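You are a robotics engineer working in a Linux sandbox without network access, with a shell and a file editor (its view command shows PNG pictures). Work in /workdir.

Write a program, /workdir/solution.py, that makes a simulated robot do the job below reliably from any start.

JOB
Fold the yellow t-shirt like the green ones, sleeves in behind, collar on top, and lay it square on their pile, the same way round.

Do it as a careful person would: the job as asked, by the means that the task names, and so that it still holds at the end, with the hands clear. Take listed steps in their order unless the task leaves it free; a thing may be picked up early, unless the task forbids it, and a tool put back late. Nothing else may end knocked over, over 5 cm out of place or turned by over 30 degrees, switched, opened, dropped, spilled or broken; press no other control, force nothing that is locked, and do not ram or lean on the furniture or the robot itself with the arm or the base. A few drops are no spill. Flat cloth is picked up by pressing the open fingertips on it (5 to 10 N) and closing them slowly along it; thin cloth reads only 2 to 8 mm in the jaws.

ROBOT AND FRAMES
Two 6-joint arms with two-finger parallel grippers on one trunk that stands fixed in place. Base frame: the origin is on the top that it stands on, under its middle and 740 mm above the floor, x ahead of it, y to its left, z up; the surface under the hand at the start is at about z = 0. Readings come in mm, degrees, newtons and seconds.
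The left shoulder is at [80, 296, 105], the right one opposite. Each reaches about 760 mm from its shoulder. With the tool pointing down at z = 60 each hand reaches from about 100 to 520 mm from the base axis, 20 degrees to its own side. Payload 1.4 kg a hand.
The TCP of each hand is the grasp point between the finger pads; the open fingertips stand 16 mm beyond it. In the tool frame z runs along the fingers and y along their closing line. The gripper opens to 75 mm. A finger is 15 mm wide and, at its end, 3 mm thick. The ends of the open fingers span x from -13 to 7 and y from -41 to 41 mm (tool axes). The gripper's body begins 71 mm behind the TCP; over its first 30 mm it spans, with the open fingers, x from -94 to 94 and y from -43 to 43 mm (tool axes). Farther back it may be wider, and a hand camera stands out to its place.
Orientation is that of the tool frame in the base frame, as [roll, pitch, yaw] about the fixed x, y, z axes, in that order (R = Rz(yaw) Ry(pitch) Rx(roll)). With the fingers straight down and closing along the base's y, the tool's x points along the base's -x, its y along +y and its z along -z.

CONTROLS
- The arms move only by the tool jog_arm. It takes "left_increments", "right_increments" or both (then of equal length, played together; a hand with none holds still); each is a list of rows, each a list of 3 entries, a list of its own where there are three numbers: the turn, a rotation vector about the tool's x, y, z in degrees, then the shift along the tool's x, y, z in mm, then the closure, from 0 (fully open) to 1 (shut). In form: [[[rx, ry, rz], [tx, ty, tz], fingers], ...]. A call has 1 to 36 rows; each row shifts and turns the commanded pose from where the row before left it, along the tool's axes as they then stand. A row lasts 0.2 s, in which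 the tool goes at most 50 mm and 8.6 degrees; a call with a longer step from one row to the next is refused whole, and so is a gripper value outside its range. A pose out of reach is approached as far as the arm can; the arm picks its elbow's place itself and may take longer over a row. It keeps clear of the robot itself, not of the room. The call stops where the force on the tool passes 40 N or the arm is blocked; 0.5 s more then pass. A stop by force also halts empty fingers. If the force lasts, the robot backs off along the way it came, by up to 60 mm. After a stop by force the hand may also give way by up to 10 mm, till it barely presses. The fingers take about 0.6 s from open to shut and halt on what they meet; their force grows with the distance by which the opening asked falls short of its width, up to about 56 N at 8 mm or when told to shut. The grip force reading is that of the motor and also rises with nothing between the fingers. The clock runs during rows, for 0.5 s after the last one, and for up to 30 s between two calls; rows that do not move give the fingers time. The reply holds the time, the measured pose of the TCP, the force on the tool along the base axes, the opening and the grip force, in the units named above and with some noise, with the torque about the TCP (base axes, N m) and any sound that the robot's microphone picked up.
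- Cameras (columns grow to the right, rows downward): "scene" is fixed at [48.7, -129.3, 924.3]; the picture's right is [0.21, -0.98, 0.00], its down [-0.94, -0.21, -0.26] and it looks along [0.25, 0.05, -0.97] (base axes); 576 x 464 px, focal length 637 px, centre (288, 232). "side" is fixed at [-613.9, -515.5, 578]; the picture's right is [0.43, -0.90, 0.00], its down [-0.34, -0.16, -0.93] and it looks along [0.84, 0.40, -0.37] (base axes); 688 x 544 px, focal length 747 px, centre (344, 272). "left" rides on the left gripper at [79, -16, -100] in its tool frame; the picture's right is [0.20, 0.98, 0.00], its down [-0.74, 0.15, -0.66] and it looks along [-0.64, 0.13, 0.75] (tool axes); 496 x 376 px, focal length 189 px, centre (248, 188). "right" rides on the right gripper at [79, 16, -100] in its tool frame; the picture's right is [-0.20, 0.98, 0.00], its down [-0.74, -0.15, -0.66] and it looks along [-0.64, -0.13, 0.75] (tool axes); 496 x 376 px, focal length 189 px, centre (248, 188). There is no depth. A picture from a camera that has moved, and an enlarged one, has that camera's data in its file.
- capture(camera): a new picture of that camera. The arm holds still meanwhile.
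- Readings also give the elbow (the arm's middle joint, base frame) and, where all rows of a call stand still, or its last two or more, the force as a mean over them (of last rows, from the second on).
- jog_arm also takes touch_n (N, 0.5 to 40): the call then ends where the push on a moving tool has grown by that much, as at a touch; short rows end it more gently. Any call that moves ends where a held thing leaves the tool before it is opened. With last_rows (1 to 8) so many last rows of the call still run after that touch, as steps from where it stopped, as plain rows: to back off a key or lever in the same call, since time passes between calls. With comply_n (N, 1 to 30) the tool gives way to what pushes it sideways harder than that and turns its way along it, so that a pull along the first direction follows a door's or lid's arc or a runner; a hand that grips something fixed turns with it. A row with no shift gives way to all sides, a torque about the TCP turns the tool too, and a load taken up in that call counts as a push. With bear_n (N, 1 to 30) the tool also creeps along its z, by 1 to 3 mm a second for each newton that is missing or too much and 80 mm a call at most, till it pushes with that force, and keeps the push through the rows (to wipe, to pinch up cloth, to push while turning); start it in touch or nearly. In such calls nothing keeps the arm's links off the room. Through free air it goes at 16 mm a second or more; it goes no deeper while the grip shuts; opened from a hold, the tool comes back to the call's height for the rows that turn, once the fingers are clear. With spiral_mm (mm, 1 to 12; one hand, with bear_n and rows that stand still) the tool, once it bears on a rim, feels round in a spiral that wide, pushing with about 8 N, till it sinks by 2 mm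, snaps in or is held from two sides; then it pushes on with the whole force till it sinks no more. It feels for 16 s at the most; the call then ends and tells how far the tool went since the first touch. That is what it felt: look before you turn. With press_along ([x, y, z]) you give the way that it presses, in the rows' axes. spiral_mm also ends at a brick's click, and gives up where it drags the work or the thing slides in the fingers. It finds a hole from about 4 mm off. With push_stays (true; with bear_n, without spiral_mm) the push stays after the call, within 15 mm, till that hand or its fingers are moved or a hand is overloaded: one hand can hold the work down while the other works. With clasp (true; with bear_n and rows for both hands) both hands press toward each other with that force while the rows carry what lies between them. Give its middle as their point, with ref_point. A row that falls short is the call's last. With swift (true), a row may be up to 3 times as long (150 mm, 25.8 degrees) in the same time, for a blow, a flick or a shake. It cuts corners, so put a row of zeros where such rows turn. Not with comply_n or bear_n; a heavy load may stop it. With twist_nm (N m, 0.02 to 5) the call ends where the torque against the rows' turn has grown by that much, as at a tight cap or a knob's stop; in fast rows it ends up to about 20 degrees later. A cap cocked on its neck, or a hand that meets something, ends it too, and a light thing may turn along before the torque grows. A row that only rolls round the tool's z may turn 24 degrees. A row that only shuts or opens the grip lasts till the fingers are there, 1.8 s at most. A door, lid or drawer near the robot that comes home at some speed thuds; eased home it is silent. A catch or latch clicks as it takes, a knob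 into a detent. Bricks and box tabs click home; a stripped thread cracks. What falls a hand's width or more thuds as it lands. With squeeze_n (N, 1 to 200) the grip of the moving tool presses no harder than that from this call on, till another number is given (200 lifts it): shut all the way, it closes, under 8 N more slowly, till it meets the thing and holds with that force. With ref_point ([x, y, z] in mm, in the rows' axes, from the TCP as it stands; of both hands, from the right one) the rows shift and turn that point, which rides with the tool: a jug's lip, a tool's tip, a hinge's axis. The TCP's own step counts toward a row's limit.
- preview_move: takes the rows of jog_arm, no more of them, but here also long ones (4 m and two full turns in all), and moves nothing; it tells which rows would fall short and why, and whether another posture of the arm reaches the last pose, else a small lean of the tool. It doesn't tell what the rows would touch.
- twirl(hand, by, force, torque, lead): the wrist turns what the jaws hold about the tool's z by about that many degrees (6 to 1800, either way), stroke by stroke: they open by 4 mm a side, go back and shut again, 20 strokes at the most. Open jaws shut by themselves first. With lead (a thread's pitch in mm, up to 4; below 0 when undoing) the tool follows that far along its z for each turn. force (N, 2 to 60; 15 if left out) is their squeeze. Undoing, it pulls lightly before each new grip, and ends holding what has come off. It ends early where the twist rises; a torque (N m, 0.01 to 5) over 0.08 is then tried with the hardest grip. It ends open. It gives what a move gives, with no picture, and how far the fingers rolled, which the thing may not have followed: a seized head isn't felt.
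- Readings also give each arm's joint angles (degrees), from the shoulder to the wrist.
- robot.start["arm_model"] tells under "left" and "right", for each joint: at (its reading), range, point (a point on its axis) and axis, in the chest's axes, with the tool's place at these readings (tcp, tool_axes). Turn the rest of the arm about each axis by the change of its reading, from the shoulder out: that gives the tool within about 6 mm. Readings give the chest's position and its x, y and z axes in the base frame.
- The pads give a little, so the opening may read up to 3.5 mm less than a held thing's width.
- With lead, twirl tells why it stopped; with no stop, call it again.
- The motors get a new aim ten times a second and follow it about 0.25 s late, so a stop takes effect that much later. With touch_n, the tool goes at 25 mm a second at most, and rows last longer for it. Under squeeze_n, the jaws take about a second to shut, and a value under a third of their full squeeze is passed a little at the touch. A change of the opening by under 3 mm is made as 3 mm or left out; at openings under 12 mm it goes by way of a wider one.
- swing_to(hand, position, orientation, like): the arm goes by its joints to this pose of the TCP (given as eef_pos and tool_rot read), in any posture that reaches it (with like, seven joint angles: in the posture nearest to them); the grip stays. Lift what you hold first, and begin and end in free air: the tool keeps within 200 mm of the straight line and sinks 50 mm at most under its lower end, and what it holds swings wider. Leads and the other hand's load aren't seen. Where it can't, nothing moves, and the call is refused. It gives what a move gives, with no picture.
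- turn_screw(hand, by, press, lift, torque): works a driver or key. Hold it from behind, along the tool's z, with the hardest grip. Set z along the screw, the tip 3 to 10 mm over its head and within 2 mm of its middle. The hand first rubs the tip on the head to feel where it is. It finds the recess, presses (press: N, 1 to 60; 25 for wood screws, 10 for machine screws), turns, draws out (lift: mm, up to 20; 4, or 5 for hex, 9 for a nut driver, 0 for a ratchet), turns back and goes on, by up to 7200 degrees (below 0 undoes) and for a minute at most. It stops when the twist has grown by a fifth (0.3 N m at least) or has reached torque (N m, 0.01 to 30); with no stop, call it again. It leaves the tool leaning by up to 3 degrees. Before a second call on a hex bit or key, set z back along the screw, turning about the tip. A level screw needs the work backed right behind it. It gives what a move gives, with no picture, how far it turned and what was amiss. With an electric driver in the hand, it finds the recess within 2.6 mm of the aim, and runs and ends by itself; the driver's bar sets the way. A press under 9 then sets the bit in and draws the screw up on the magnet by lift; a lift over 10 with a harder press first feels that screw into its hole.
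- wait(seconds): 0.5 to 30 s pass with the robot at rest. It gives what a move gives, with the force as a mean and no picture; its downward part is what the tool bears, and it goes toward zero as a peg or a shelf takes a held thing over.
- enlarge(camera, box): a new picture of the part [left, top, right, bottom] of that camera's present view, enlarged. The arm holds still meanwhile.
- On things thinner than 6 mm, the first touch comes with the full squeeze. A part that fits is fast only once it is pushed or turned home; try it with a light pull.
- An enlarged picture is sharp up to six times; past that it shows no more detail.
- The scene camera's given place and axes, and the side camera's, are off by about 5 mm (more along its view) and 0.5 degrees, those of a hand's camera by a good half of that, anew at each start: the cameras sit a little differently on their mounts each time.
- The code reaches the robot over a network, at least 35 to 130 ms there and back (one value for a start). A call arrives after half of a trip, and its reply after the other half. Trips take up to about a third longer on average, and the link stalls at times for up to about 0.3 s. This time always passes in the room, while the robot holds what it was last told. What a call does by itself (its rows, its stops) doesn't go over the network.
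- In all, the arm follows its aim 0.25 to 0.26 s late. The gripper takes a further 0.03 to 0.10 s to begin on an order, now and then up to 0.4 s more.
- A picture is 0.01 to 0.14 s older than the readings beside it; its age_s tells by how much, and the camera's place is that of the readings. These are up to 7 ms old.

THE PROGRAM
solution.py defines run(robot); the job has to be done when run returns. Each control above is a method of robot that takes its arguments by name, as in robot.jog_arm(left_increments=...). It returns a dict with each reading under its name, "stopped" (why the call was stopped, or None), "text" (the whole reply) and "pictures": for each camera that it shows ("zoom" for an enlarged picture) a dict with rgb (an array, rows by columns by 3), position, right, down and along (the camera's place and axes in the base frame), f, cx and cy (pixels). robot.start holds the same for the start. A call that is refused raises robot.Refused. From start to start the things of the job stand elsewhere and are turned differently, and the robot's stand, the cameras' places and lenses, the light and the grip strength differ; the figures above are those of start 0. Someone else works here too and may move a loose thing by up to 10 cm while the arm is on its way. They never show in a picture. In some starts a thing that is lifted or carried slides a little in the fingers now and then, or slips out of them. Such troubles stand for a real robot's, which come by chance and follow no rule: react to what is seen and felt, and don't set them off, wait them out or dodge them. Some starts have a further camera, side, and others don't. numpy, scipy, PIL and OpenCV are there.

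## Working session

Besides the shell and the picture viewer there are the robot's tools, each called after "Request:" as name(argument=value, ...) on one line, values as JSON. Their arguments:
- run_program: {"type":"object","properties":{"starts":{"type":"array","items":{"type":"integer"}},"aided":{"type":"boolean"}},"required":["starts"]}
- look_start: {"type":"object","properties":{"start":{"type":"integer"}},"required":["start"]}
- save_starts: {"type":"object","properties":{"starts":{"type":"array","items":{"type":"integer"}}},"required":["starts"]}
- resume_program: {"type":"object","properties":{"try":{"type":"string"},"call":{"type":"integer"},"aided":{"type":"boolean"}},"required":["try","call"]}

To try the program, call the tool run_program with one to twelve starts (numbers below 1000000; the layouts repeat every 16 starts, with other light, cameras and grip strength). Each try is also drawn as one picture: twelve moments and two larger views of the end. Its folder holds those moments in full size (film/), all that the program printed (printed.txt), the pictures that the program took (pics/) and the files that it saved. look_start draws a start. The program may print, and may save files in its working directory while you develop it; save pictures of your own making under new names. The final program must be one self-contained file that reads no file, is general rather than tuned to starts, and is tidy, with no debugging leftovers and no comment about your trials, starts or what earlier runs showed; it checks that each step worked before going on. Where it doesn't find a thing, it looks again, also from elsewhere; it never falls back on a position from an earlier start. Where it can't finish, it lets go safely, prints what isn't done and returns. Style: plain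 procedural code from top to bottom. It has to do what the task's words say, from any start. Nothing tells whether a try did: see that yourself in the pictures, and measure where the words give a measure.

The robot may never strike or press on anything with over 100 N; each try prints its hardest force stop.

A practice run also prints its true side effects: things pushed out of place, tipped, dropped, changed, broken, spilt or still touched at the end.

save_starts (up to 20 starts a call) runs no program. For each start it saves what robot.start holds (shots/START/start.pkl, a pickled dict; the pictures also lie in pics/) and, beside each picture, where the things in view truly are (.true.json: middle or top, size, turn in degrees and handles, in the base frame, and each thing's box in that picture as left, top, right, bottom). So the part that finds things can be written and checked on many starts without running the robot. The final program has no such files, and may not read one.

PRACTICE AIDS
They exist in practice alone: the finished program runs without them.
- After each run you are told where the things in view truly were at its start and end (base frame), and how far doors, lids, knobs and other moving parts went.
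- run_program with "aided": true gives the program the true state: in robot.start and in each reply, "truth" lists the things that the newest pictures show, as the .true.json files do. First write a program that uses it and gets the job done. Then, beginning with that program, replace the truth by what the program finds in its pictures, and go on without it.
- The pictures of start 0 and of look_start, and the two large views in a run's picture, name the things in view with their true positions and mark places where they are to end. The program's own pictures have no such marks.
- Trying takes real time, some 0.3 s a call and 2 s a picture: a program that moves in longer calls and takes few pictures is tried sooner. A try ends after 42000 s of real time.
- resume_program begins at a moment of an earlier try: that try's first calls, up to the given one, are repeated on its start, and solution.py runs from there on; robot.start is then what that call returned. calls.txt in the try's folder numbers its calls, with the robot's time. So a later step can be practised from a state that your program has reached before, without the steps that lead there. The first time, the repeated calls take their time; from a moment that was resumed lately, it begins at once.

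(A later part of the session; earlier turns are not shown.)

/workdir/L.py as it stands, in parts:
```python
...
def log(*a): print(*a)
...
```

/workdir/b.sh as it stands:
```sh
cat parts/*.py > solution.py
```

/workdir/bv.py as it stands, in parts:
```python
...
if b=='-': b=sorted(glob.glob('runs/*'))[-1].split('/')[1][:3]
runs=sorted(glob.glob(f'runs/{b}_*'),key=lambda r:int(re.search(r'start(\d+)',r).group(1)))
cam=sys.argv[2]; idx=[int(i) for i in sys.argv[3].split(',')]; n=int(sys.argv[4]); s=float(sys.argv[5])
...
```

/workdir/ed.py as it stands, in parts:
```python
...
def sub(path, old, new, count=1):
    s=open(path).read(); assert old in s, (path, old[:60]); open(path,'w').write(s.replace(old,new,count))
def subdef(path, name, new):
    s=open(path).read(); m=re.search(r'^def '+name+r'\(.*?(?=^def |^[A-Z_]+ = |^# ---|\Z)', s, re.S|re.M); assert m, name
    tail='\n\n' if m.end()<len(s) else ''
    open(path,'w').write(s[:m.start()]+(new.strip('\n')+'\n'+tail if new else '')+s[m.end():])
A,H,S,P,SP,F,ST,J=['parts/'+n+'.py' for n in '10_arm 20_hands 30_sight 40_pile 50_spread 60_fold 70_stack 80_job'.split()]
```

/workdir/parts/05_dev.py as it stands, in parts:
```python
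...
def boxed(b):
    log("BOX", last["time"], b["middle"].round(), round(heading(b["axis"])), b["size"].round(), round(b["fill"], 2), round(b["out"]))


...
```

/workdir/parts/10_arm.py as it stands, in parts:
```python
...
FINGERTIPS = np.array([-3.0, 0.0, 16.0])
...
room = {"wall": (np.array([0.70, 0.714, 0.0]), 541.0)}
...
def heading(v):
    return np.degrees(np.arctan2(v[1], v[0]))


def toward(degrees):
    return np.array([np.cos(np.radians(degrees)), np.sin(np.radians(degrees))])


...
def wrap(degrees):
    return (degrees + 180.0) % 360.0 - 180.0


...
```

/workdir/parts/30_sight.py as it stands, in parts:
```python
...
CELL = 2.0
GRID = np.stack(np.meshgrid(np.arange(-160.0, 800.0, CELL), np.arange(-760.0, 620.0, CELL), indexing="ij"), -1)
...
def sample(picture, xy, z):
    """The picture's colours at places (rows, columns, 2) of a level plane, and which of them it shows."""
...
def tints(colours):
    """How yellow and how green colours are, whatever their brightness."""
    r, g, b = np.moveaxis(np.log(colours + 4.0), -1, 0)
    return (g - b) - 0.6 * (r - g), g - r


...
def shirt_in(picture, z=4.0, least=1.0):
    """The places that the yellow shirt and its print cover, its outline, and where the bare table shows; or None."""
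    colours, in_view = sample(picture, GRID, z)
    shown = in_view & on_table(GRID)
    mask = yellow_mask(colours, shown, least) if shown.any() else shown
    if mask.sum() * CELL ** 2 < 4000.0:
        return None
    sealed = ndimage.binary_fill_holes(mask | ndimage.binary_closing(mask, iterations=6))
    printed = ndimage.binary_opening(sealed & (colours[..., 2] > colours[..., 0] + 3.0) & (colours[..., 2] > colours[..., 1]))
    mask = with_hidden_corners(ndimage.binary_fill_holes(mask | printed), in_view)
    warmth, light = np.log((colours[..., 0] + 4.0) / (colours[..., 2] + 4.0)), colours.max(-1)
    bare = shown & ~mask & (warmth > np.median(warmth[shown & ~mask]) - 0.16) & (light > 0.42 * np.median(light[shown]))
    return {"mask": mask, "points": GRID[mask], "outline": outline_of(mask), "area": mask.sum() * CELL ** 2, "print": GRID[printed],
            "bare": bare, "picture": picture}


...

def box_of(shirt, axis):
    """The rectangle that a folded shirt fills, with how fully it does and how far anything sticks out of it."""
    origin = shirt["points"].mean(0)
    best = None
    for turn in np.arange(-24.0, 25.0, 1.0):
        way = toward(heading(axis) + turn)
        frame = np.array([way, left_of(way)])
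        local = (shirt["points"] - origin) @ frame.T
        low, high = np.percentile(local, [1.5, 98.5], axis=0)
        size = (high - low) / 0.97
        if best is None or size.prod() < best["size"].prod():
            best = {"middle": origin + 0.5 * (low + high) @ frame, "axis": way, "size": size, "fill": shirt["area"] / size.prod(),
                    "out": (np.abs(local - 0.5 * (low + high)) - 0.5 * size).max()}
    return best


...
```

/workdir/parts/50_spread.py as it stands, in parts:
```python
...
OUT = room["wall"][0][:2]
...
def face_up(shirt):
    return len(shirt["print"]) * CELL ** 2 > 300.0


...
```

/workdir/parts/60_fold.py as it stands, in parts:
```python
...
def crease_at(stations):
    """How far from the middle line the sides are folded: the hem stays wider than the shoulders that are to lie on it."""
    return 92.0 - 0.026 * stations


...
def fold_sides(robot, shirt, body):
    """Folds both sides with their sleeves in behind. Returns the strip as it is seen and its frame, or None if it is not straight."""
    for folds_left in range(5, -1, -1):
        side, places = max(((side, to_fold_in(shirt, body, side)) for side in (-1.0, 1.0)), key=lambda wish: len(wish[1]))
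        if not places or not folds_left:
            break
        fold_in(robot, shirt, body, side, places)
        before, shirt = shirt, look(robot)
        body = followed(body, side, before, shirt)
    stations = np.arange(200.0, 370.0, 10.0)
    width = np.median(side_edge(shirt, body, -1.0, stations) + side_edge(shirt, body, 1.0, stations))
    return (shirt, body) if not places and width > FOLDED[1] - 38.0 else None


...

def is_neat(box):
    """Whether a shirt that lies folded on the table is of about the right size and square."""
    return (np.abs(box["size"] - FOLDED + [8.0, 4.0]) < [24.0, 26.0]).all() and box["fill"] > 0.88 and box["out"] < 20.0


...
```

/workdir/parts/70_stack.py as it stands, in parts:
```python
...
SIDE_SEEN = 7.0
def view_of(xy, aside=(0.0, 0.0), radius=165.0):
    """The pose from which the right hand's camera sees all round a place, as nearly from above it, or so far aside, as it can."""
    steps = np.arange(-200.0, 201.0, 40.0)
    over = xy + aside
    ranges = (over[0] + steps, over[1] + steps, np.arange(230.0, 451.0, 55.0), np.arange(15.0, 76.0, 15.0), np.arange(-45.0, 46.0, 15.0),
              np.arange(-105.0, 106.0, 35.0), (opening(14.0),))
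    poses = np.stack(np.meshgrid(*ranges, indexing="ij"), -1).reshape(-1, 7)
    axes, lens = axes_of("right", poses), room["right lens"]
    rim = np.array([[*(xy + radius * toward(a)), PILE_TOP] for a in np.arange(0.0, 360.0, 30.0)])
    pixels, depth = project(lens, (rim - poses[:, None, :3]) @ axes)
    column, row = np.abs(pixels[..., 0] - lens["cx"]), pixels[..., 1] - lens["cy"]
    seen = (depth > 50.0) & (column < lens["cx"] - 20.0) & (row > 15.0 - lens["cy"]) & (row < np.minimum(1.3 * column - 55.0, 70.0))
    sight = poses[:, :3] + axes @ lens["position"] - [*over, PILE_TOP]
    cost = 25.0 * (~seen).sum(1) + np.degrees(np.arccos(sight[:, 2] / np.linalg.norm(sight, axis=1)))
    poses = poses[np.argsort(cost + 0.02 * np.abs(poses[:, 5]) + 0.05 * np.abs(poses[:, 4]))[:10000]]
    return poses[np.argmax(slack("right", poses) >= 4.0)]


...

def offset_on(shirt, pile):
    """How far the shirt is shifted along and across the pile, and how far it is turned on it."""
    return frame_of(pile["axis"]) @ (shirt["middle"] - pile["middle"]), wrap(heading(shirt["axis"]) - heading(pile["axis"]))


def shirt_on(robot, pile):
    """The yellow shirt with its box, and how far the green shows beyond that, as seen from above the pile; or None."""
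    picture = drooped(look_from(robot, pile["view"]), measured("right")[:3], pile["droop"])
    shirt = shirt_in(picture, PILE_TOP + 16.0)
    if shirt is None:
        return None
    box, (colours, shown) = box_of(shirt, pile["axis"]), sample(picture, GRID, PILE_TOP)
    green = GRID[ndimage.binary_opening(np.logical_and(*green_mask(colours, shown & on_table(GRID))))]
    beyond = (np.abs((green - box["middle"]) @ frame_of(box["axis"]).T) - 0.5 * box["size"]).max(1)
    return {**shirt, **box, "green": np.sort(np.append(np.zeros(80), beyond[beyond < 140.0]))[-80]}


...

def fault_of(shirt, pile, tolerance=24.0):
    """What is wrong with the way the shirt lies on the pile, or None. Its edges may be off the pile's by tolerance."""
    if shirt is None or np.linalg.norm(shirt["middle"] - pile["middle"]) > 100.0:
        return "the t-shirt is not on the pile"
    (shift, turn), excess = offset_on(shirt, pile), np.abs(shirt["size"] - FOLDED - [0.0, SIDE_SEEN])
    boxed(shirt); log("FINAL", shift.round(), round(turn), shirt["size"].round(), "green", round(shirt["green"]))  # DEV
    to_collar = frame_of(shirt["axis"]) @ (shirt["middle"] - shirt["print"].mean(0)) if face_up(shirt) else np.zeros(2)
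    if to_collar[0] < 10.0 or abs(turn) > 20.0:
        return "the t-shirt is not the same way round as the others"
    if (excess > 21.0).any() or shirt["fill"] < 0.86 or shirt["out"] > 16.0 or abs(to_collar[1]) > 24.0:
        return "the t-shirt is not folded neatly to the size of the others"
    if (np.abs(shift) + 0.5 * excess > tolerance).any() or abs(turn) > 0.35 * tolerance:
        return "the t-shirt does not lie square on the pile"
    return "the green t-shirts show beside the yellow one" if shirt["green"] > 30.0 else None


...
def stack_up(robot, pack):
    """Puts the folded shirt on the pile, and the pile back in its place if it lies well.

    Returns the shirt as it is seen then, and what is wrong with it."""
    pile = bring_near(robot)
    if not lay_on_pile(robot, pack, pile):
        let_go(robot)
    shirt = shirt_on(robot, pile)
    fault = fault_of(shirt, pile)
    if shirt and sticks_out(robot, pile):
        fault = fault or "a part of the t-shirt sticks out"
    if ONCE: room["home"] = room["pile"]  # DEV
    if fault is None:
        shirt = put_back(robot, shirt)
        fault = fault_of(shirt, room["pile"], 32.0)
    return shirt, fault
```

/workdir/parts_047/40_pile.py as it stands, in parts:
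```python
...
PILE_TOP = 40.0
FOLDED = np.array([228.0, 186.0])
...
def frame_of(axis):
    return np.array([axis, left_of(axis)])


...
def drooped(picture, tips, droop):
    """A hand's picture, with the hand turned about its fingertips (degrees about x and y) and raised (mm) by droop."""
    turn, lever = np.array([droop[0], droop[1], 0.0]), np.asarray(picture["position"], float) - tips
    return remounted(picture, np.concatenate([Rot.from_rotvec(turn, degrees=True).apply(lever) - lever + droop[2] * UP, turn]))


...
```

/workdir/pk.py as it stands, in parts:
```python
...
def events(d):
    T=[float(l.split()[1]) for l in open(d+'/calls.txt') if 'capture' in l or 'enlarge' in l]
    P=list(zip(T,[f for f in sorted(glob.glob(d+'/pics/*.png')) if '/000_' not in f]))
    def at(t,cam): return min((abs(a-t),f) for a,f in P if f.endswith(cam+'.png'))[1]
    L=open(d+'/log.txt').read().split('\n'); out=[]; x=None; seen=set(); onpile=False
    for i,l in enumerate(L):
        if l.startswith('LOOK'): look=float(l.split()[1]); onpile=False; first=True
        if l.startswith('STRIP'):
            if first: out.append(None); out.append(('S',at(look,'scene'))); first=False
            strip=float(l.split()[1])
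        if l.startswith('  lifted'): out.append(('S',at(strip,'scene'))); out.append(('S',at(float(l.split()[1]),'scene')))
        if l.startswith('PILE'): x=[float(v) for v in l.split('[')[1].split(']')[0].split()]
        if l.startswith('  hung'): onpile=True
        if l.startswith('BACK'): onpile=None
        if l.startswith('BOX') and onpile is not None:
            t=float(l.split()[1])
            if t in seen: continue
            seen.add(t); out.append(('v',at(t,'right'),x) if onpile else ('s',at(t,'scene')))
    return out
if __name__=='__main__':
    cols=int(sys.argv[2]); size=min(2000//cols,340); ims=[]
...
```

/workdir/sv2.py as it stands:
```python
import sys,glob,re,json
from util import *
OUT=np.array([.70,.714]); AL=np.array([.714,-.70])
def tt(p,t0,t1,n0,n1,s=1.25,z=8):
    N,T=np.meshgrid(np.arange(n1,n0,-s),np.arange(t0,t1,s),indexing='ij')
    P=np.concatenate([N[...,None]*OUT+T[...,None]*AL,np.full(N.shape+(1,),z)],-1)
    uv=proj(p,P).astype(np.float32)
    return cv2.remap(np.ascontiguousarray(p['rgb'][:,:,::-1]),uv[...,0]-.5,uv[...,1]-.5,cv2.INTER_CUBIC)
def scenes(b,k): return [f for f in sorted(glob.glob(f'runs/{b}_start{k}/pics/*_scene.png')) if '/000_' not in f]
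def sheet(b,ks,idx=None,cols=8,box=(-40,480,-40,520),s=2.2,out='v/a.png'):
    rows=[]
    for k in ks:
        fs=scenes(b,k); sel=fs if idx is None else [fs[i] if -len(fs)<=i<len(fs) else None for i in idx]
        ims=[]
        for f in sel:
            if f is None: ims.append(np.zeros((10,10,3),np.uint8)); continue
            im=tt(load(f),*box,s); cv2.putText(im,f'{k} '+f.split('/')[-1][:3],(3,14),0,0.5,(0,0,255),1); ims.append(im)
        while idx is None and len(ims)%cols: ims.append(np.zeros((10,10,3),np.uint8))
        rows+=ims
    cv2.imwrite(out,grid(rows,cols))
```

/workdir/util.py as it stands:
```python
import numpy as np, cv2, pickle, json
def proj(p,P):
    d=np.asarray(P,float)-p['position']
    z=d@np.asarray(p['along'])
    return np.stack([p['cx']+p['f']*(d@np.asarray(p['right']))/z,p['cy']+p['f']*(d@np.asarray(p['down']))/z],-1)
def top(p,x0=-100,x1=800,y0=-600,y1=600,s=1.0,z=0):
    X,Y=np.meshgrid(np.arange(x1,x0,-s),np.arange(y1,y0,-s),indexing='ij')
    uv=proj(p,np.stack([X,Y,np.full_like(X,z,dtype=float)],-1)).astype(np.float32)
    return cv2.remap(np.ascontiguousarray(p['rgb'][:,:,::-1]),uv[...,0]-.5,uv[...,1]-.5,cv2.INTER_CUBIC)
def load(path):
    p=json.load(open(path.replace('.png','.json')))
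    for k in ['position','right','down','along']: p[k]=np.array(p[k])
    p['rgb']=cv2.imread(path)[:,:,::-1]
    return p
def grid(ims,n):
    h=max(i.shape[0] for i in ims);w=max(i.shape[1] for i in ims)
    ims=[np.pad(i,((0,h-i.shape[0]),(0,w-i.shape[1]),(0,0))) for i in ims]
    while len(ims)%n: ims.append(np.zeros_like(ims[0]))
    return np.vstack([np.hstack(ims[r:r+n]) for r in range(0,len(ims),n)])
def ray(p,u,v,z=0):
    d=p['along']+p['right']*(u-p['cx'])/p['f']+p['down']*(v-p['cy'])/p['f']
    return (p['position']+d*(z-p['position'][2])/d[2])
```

```bash
cd /workdir; cat L.py; cat > wr.py <<'E'
# wr.py s|v BATCHGLOB...: wrinkle measure of packs (s) or on-pile views (v), sorted
from pk import *
def roughness(picture, box, z):
    steps = np.arange(-130.0, 131.0, CELL)
    local = np.stack(np.meshgrid(-steps, -steps, indexing="ij"), -1)
    colours, _ = sample(picture, box["middle"] + local @ frame_of(box["axis"]), z)
    yellow = tints(colours)[0]
    inside = (np.abs(local) < 0.5 * box["size"] - 16.0).all(-1)
    plain = inside & ~ndimage.binary_dilation(colours[..., 2] > 0.8 * colours[..., 0], iterations=4)
    light = np.log(colours[..., 0] + 4.0)
    blur = lambda s: ndimage.gaussian_filter(light * plain, s) / np.maximum(ndimage.gaussian_filter(1.0 * plain, s), 1e-3)
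    dip = (blur(9.0) - blur(1.8)) * plain
    collar = np.hypot(local[..., 0] - 0.5 * box["size"][0], local[..., 1]) < 62.0
    return colours, dip, plain & ~collar
if __name__=='__main__':
    rows=[]
    for b in sys.argv[2:]:
      for d in sorted(glob.glob(f'runs/{b}_*')):
        try: ev=[e for e in events(d) if e and e[0]==sys.argv[1]]
        except Exception: continue
        for e in ev:
            p=load(e[1]); z=15.0; ax=-OUT*-1
            if e[0]=='v':
                x=np.array(e[2]); R=np.array([p['right'],p['down'],p['along']]); C=np.array([[-0.20,0.98,0],[-0.74,-0.15,-0.66],[-0.64,-0.13,0.75]]); A=R.T@C
                p=drooped(p,np.array(p['position'])+A@(FINGERTIPS-np.array([79,16,-100.])),x[3:]); z=PILE_TOP+16; ax=toward(x[2])
            s=shirt_in(p,z)
            if s is None: continue
            box=box_of(s,ax)
            if box['size'].max()>260 or box['fill']<0.88: continue
            c,dip,pl=roughness(p,box,z)
            m=np.sqrt((np.maximum(dip[pl],0)**2).mean())
            im=cv2.resize(np.ascontiguousarray(c[...,::-1].astype(np.uint8)),(196,196),interpolation=cv2.INTER_CUBIC)
            cv2.putText(im,f"{d[5:].replace('start','')} {1000*m:.0f}",(3,14),0,0.5,(0,0,255),1)
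            cv2.putText(im,f"{box['size'].round()} {box['out']:.0f}",(3,190),0,0.45,(255,0,0),1)
            rows.append((m,im))
    rows.sort(key=lambda r:r[0]); print(len(rows))
    cv2.imwrite('v/a.png',grid([r[1] for r in rows],10))
E
python wr.py s 046 047 048 049
```

```text
import glob,re,pickle,json,numpy as np,cv2
from util import load,grid,top
exec(''.join(open(f).read() for f in sorted(glob.glob('/workdir/parts/[0-7]*.py'))))
def log(*a): print(*a)
def start(i): return pickle.load(open(f'/workdir/shots/{i}/start.pkl','rb'))
def zooms(run): return sorted(glob.glob(f'/workdir/runs/{run}/pics/*zoom.png'))
44
```

View /workdir/v/a.png

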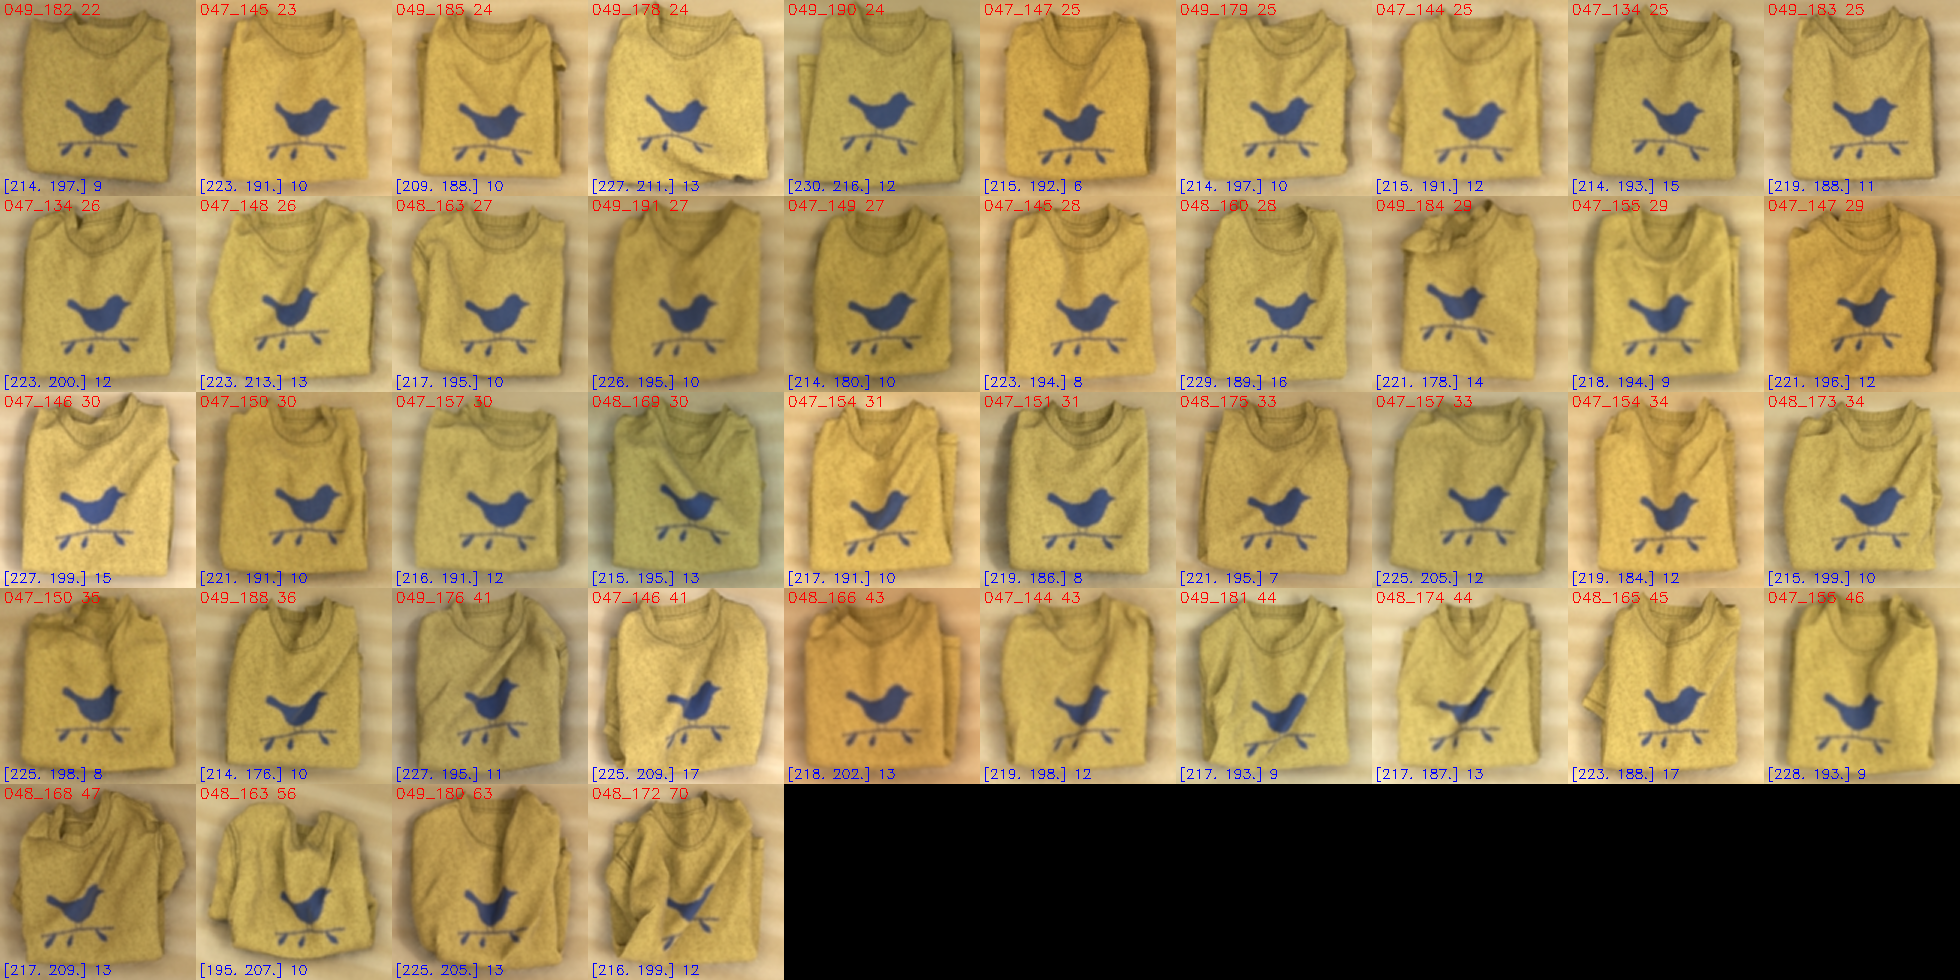

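```bash
cd /workdir; python wr.py v 046 047 048 049
```

```text
50
```

View /workdir/v/a.png

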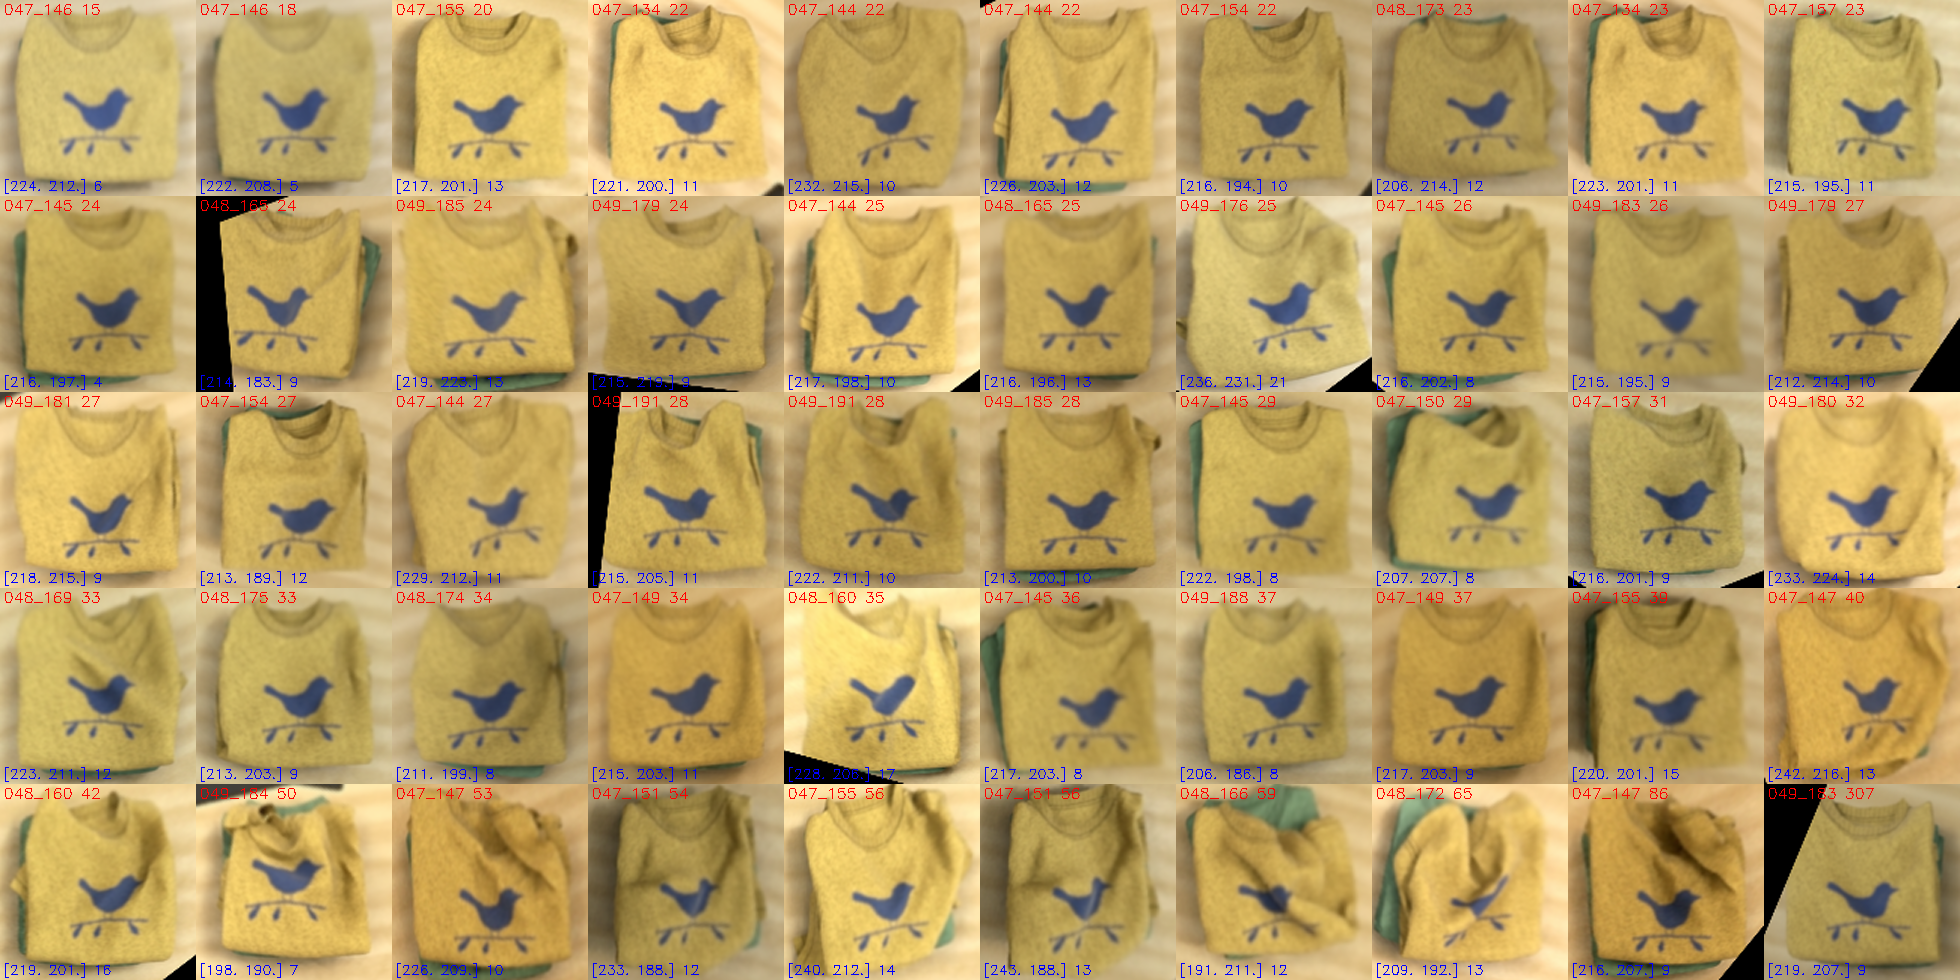

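```bash
cd /workdir; cat > ex.py <<'E'
# ex.py BATCH...: extents of the shirt in the pile's frame, first on-pile view of each attempt
from pk import *
for b in sys.argv[1:]:
  for d in sorted(glob.glob(f'runs/{b}_*')):
    try: ev=[e for e in events(d) if e and e[0]=='v']
    except Exception: continue
    F=[l for l in open(d+'/log.txt') if l.startswith('FAULT')]
    for e in ev:
        p=load(e[1]); x=np.array(e[2]); R=np.array([p['right'],p['down'],p['along']]); C=np.array([[-0.20,0.98,0],[-0.74,-0.15,-0.66],[-0.64,-0.13,0.75]]); A=R.T@C
        p=drooped(p,np.array(p['position'])+A@(FINGERTIPS-np.array([79,16,-100.])),x[3:]); z=PILE_TOP+16; ax=toward(x[2])
        s=shirt_in(p,z)
        if s is None: continue
        box=box_of(s,ax); loc=(s['points']-x[:2])@frame_of(ax).T
        if np.linalg.norm(box['middle']-x[:2])>40: continue
        lo,hi=loc.min(0),loc.max(0); l1,h1=np.percentile(loc,[1,99],axis=0)
        cam=frame_of(ax)@(np.array(p['position'])[:2]-x[:2])
        print(d[5:].replace('start',''),'box',box['size'].round(),round(wrap(heading(box['axis'])-x[2])),'out',round(box['out']),'| all',(hi-lo).round(),lo.round(),hi.round(),'| 1%',(h1-l1).round(),'cam',cam.round(),round(p['position'][2]))
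E
python ex.py 047 048 049
```

```text
047_134 box [223. 201.] 3 out 11 | all [238. 215.] [-118. -128.] [120.  87.] | 1% [220. 199.] cam [ 74. 147.] 533
047_134 box [221. 200.] 2 out 11 | all [236. 213.] [-118. -124.] [118.  89.] | 1% [219. 197.] cam [56. 87.] 452
047_144 box [217. 198.] 1 out 10 | all [229. 210.] [ -98. -111.] [131. 100.] | 1% [215. 195.] cam [-120.   61.] 450
047_144 box [226. 203.] 1 out 12 | all [236. 218.] [ -91. -119.] [145.  99.] | 1% [224. 201.] cam [-95.  55.] 465
047_144 box [229. 212.] -1 out 11 | all [244. 225.] [-116. -107.] [128. 118.] | 1% [226. 210.] cam [-100.  141.] 556
047_144 box [232. 215.] -2 out 10 | all [246. 229.] [-117. -114.] [129. 115.] | 1% [228. 215.] cam [-92.  71.] 478
047_145 box [216. 197.] -2 out 4 | all [224. 206.] [-107. -120.] [117.  85.] | 1% [213. 195.] cam [-108.  111.] 440
047_145 box [222. 198.] -1 out 8 | all [233. 207.] [-103. -123.] [129.  84.] | 1% [218. 195.] cam [ 99. 132.] 434
047_145 box [216. 202.] -2 out 8 | all [228. 212.] [-107. -110.] [121. 102.] | 1% [213. 200.] cam [-110.   95.] 453
047_145 box [217. 203.] -5 out 8 | all [234. 212.] [-108. -115.] [127.  98.] | 1% [215. 200.] cam [110. 206.] 540
047_146 box [222. 208.] 1 out 5 | all [230. 216.] [-110. -113.] [120. 102.] | 1% [218. 204.] cam [-171.   66.] 443
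047_146 box [224. 212.] 0 out 6 | all [232. 222.] [-111. -117.] [120. 105.] | 1% [220. 208.] cam [-158.  -16.] 470
047_147 box [216. 207.] 0 out 9 | all [229. 215.] [ -96. -108.] [133. 106.] | 1% [214. 204.] cam [-121.   64.] 454
047_147 box [226. 209.] 0 out 10 | all [240. 218.] [ -87. -106.] [153. 111.] | 1% [225. 206.] cam [-172.  -18.] 487
047_147 box [242. 216.] -6 out 13 | all [255. 238.] [-130. -118.] [125. 120.] | 1% [237. 219.] cam [-81.  99.] 566
047_149 box [217. 203.] 2 out 9 | all [231. 213.] [-114. -112.] [117. 100.] | 1% [214. 200.] cam [-162.  -33.] 458
047_149 box [215. 203.] 0 out 11 | all [231. 211.] [-116. -110.] [115. 101.] | 1% [212. 200.] cam [-191.  -61.] 449
047_150 box [207. 207.] 0 out 8 | all [219. 217.] [-109. -127.] [111.  90.] | 1% [205. 205.] cam [-35. 169.] 537
047_151 box [233. 188.] -7 out 12 | all [247. 206.] [-132.  -86.] [114. 120.] | 1% [227. 192.] cam [ 52. 157.] 554
047_151 box [243. 188.] -8 out 13 | all [255. 208.] [-137.  -90.] [118. 119.] | 1% [236. 194.] cam [118. 134.] 446
047_154 box [216. 194.] -3 out 10 | all [227. 201.] [-112. -101.] [115. 100.] | 1% [214. 191.] cam [-64.  68.] 460
047_154 box [213. 189.] -1 out 12 | all [227. 197.] [-104.  -96.] [124. 101.] | 1% [210. 187.] cam [108. 134.] 434
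047_154 box [194. 200.] -12 out 8 | all [229. 225.] [-131. -102.] [ 98. 123.] | 1% [211. 210.] cam [-62.  72.] 458
047_155 box [240. 212.] -13 out 14 | all [244. 262.] [-122. -124.] [122. 138.] | 1% [224. 237.] cam [-76.  77.] 463
047_155 box [217. 201.] 5 out 13 | all [230. 214.] [-114. -122.] [117.  92.] | 1% [217. 199.] cam [-70.  63.] 464
047_155 box [220. 201.] 3 out 15 | all [234. 225.] [-120. -130.] [114.  95.] | 1% [218. 199.] cam [100. 214.] 535
047_157 box [216. 201.] 2 out 9 | all [227. 210.] [-117. -111.] [110.  99.] | 1% [213. 199.] cam [-126.   77.] 446
047_157 box [215. 195.] 4 out 11 | all [227. 204.] [-106.  -99.] [121. 105.] | 1% [212. 193.] cam [ 12. 172.] 553
048_160 box [219. 201.] 2 out 16 | all [233. 222.] [-111. -116.] [122. 106.] | 1% [216. 201.] cam [-117.   71.] 450
048_160 box [228. 206.] 1 out 17 | all [247. 213.] [-111. -101.] [136. 111.] | 1% [226. 203.] cam [-140. -177.] 327
048_165 box [216. 196.] 7 out 13 | all [242. 213.] [-115.  -95.] [127. 118.] | 1% [222. 199.] cam [-170.  -43.] 450
048_165 box [214. 183.] 13 out 9 | all [238. 217.] [-121.  -97.] [117. 119.] | 1% [218. 196.] cam [ -83. -194.] 393
048_166 box [191. 211.] -15 out 12 | all [224. 216.] [-121. -109.] [103. 107.] | 1% [209. 205.] cam [-32. 177.] 546
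048_169 box [223. 211.] -1 out 12 | all [234. 226.] [-108. -117.] [126. 109.] | 1% [220. 208.] cam [-148.  -10.] 442
048_172 box [209. 192.] 12 out 13 | all [244. 215.] [-125. -127.] [119.  88.] | 1% [223. 195.] cam [-164.   86.] 450
048_173 box [206. 214.] 1 out 12 | all [222. 230.] [-116. -114.] [106. 116.] | 1% [203. 212.] cam [-69.  82.] 553
048_174 box [211. 199.] 10 out 8 | all [231. 221.] [-108. -107.] [122. 114.] | 1% [214. 204.] cam [-132.    3.] 451
048_175 box [213. 203.] 1 out 9 | all [225. 210.] [-113. -101.] [111. 109.] | 1% [211. 200.] cam [-132.   80.] 441
049_176 box [236. 231.] 3 out 21 | all [258. 267.] [-136. -146.] [123. 121.] | 1% [235. 231.] cam [-118.   63.] 452
049_179 box [212. 214.] -6 out 10 | all [227. 230.] [-107. -120.] [121. 110.] | 1% [212. 214.] cam [-115.   62.] 450
049_179 box [215. 219.] -6 out 9 | all [234. 238.] [-104. -107.] [130. 131.] | 1% [218. 218.] cam [ -86. -143.] 350
049_180 box [233. 224.] -1 out 14 | all [248. 242.] [-121. -121.] [127. 121.] | 1% [229. 222.] cam [-155.   21.] 459
049_181 box [218. 215.] 5 out 9 | all [232. 230.] [-118. -105.] [114. 125.] | 1% [214. 217.] cam [-167.  -41.] 439
049_182 box [211. 204.] -4 out 12 | all [234. 205.] [-111. -127.] [123.  78.] | 1% [217. 195.] cam [-30. 170.] 548
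049_183 box [215. 195.] -1 out 9 | all [227. 201.] [-112. -106.] [116.  95.] | 1% [212. 191.] cam [ 38. 171.] 548
049_183 box [219. 207.] -1 out 9 | all [234. 214.] [-117.  -97.] [117. 118.] | 1% [219. 203.] cam [ -97. -128.] 376
049_184 box [198. 190.] -2 out 7 | all [207. 201.] [-113. -102.] [93. 99.] | 1% [196. 187.] cam [-153.   42.] 435
049_185 box [213. 200.] -4 out 10 | all [229. 218.] [-101. -125.] [129.  93.] | 1% [212. 198.] cam [-108.  -20.] 453
049_185 box [219. 223.] -6 out 13 | all [248. 244.] [ -81. -117.] [167. 127.] | 1% [224. 219.] cam [-166. -185.] 395
049_188 box [206. 186.] -2 out 8 | all [218. 191.] [-112.  -93.] [106.  98.] | 1% [203. 183.] cam [-162.   90.] 436
049_191 box [222. 211.] 3 out 10 | all [238. 223.] [-116. -102.] [122. 121.] | 1% [219. 210.] cam [-129.   77.] 450
049_191 box [215. 205.] 0 out 11 | all [229. 216.] [-124.  -85.] [105. 131.] | 1% [212. 203.] cam [-90. -77.] 432
```

```bash
cd /workdir; cp -r parts parts_049; python - <<'E'
from ed import *
sub(F,"return 92.0 - 0.026 * stations","return 85.5 - 0.018 * stations")
sub(F,"width > FOLDED[1] - 38.0","width > FOLDED[1] - 46.0")
subdef(F,"is_neat",'''def is_neat(box):
    """Whether a shirt that lies folded on the table is of about the right size, square and fairly smooth."""
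    return (np.abs(box["size"] - FOLDED + 8.0) < 24.0).all() and box["fill"] > 0.88 and box["out"] < 20.0 and box["wrinkles"] < 0.052
''')
sub(S,'''"bare": bare, "picture": picture}''','''"bare": bare, "colours": colours, "picture": picture}''')
sub(S,'''def box_of(shirt, axis):
    """The rectangle that a folded shirt fills, with how fully it does and how far anything sticks out of it."""''','''def wrinkles_in(shirt, box):
    """How deeply wrinkles shade the top of a folded shirt, apart from its collar and its print."""
    colours, local = shirt["colours"], (GRID - box["middle"]) @ frame_of(box["axis"]).T
    unprinted = ~ndimage.binary_dilation(colours[..., 2] > 0.8 * colours[..., 0], iterations=4)
    plain = unprinted & (np.abs(local) < 0.5 * box["size"] - 16.0).all(-1)
    light = np.log(colours[..., 0] + 4.0)
    broad, fine = (ndimage.gaussian_filter(light * plain, s) / (ndimage.gaussian_filter(1.0 * plain, s) + 1e-6) for s in (9.0, 1.8))
    shade = np.maximum(broad - fine, 0.0)[plain & (np.linalg.norm(local - [0.5 * box["size"][0], 0.0], axis=-1) > 62.0)]
    return np.sqrt((shade ** 2).sum() / max(len(shade), 1))


def box_of(shirt, axis):
    """The rectangle that a folded shirt fills, with how fully it does, how far anything sticks out, and its wrinkles."""''')
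sub(S,'''"out": (np.abs(local - 0.5 * (low + high)) - 0.5 * size).max()}
    return best''','''"out": (np.abs(local - 0.5 * (low + high)) - 0.5 * size).max()}
    return {**best, "wrinkles": wrinkles_in(shirt, best)}''')
subdef(ST,"fault_of",'''def fault_of(shirt, pile, margin=0.0):
    """What is wrong with the way the shirt lies on the pile, or None. A margin loosens the limits by so many mm."""
    if shirt is None or np.linalg.norm(shirt["middle"] - pile["middle"]) > 100.0:
        return "the t-shirt is not on the pile"
    edges = np.percentile((shirt["points"] - pile["middle"]) @ frame_of(pile["axis"]).T, [0.1, 99.9], axis=0)
    turn = wrap(heading(shirt["axis"]) - heading(pile["axis"]))
    to_collar = frame_of(shirt["axis"]) @ (shirt["middle"] - shirt["print"].mean(0)) if face_up(shirt) else np.zeros(2)
    boxed(shirt); log("FINAL", edges.mean(0).round(), round(turn), shirt["size"].round(), (edges[1] - edges[0]).round(), "green", round(shirt["green"]), to_collar.round())  # DEV
    if to_collar[0] < 10.0 or abs(turn) > 20.0:
        return "the t-shirt is not the same way round as the others"
    if (shirt["size"] < FOLDED - [23.0, 16.0] - margin).any() or (edges[1] - edges[0] > FOLDED + [23.0, 23.0 + SIDE_SEEN] + margin).any():
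        return "the t-shirt is not folded to the size of the others"
    if shirt["fill"] < 0.86 or shirt["out"] > 15.0 + margin or abs(to_collar[1]) > 22.0 + margin or shirt["wrinkles"] > 0.041 + 0.001 * margin:
        return "the t-shirt is not folded neatly"
    if (np.abs(np.abs(edges) - 0.5 * FOLDED) > 25.0 + margin).any() or abs(turn) > 8.0 + 0.4 * margin or shirt["green"] > 27.0 + 0.4 * margin:
        return "the t-shirt does not lie square on the pile"
    return None
''')
s=open(ST).read()
i=s.index("def offset_on"); j=s.index("def shirt_on"); open(ST,'w').write(s[:i]+s[j:])
sub(ST,'fault_of(shirt, room["pile"], 32.0)','fault_of(shirt, room["pile"], 12.0)')
sub('parts/05_dev.py','round(b["out"]))','round(b["out"]), round(1000 * b["wrinkles"]))')
E
sh b.sh; cat sm.py; python - <<'E'
from L import *
import time
p=load('runs/049_start180/pics/128_scene.png'); t=time.time(); s=shirt_in(p); b=box_of(s,OUT); print(b,time.time()-t)
p=load('runs/049_start183/pics/095_scene.png'); s=shirt_in(p); b=box_of(s,OUT); print(b)
E
python tp.py 0 5 2>&1 | tail -12 | cut -c1-200
```

```text
import glob,re,sys
for d in sorted(glob.glob(f'runs/{sys.argv[1]}_*')):
    s=[]; prev=None
    for l in open(d+'/log.txt'):
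        if l==prev: continue
        m=re.match(r"LOOK ([\d.]+) area (\d+) print (\d+) (.*)",l)
        if m:
            la=re.findall(r"'(\w+)'",m.group(4))
            s.append(f"{la[-1][0] if len(la)>1 else '|'}{m.group(2)}{'U' if int(m.group(3))>75 else ''}@{float(m.group(1)):.0f}")
        elif l.startswith('BOX') and 'hung' not in ''.join(s[-1:]) and not (s and s[-1].startswith(('F','OFF','BACK'))): s.append('B'+re.sub(r'\.?\s+',' ',l.split(']',1)[1].strip()).replace('.]',']').replace(' ',','))
        elif l.startswith('FINAL'):
            t='F'+re.sub(r'\.?\s+',',',l[6:].strip()).replace('.]',']').replace('[,','[')
            if t not in s[-2:]: s.append(t)
        elif l.startswith(('BAD','NO GRIP','STOP','OFF','BACK','ARMS','REACH','ANCHOR')): s.append(l.split()[0])
        elif l.startswith('FAULT'): s.append('«'+l.strip()[6:].replace('the t-shirt ','')[:28]+'»')
        elif l.startswith('  left behind'): s.append('lb'+l.split()[-1][:3])
        elif l.startswith('  hung'): s.append('hung')
    print(d[-3:],' '.join(s))
{'middle': array([332.84255489,  51.67032779]), 'axis': array([0.67472416, 0.73806999]), 'size': array([228.19491895, 206.9996687 ]), 'fill': np.float64(0.9566377170287526), 'out': np.float64(12.304608263829167), 'wrinkles': np.float64(0.0633070610048006)} 0.2720048427581787
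{'middle': array([321.70857197,  45.11170217]), 'axis': array([0.77087728, 0.63698368]), 'size': array([221.61975866, 190.68332895]), 'fill': np.float64(0.9933933110987128), 'out': np.float64(11.78713060129165), 'wrinkles': np.float64(0.02664358798028556)}
{'left': [320.0, 96.0, 4.0, 17.0, -5.0, -74.0, 1.0], 'right': [394.0, 24.0, 4.0, 13.0, 19.0, -9.0, 1.0]} [71.87972931] [15.68578512]
0 [ 449. -400.] 746 [[10, 23, 36, 59, 11, 11, 11, 8, 6], [26, 4, 3, 2, 3, 1, 2, 7, 10]] path [np.float64(5.9), np.float64(1.0)] arms 47.0 40 [734, 733, 728, 729, 732]
5 [ 474. -321.] 714 [[10, 23, 36, 57, 60, 61, 49, 18, 9], [26, 4, 3, 3, 2, 2, 1, 5, 15]] path [np.float64(9.2), np.float64(1.0)] arms 47.0 37 [643, 644, 662, 684, 697]
```

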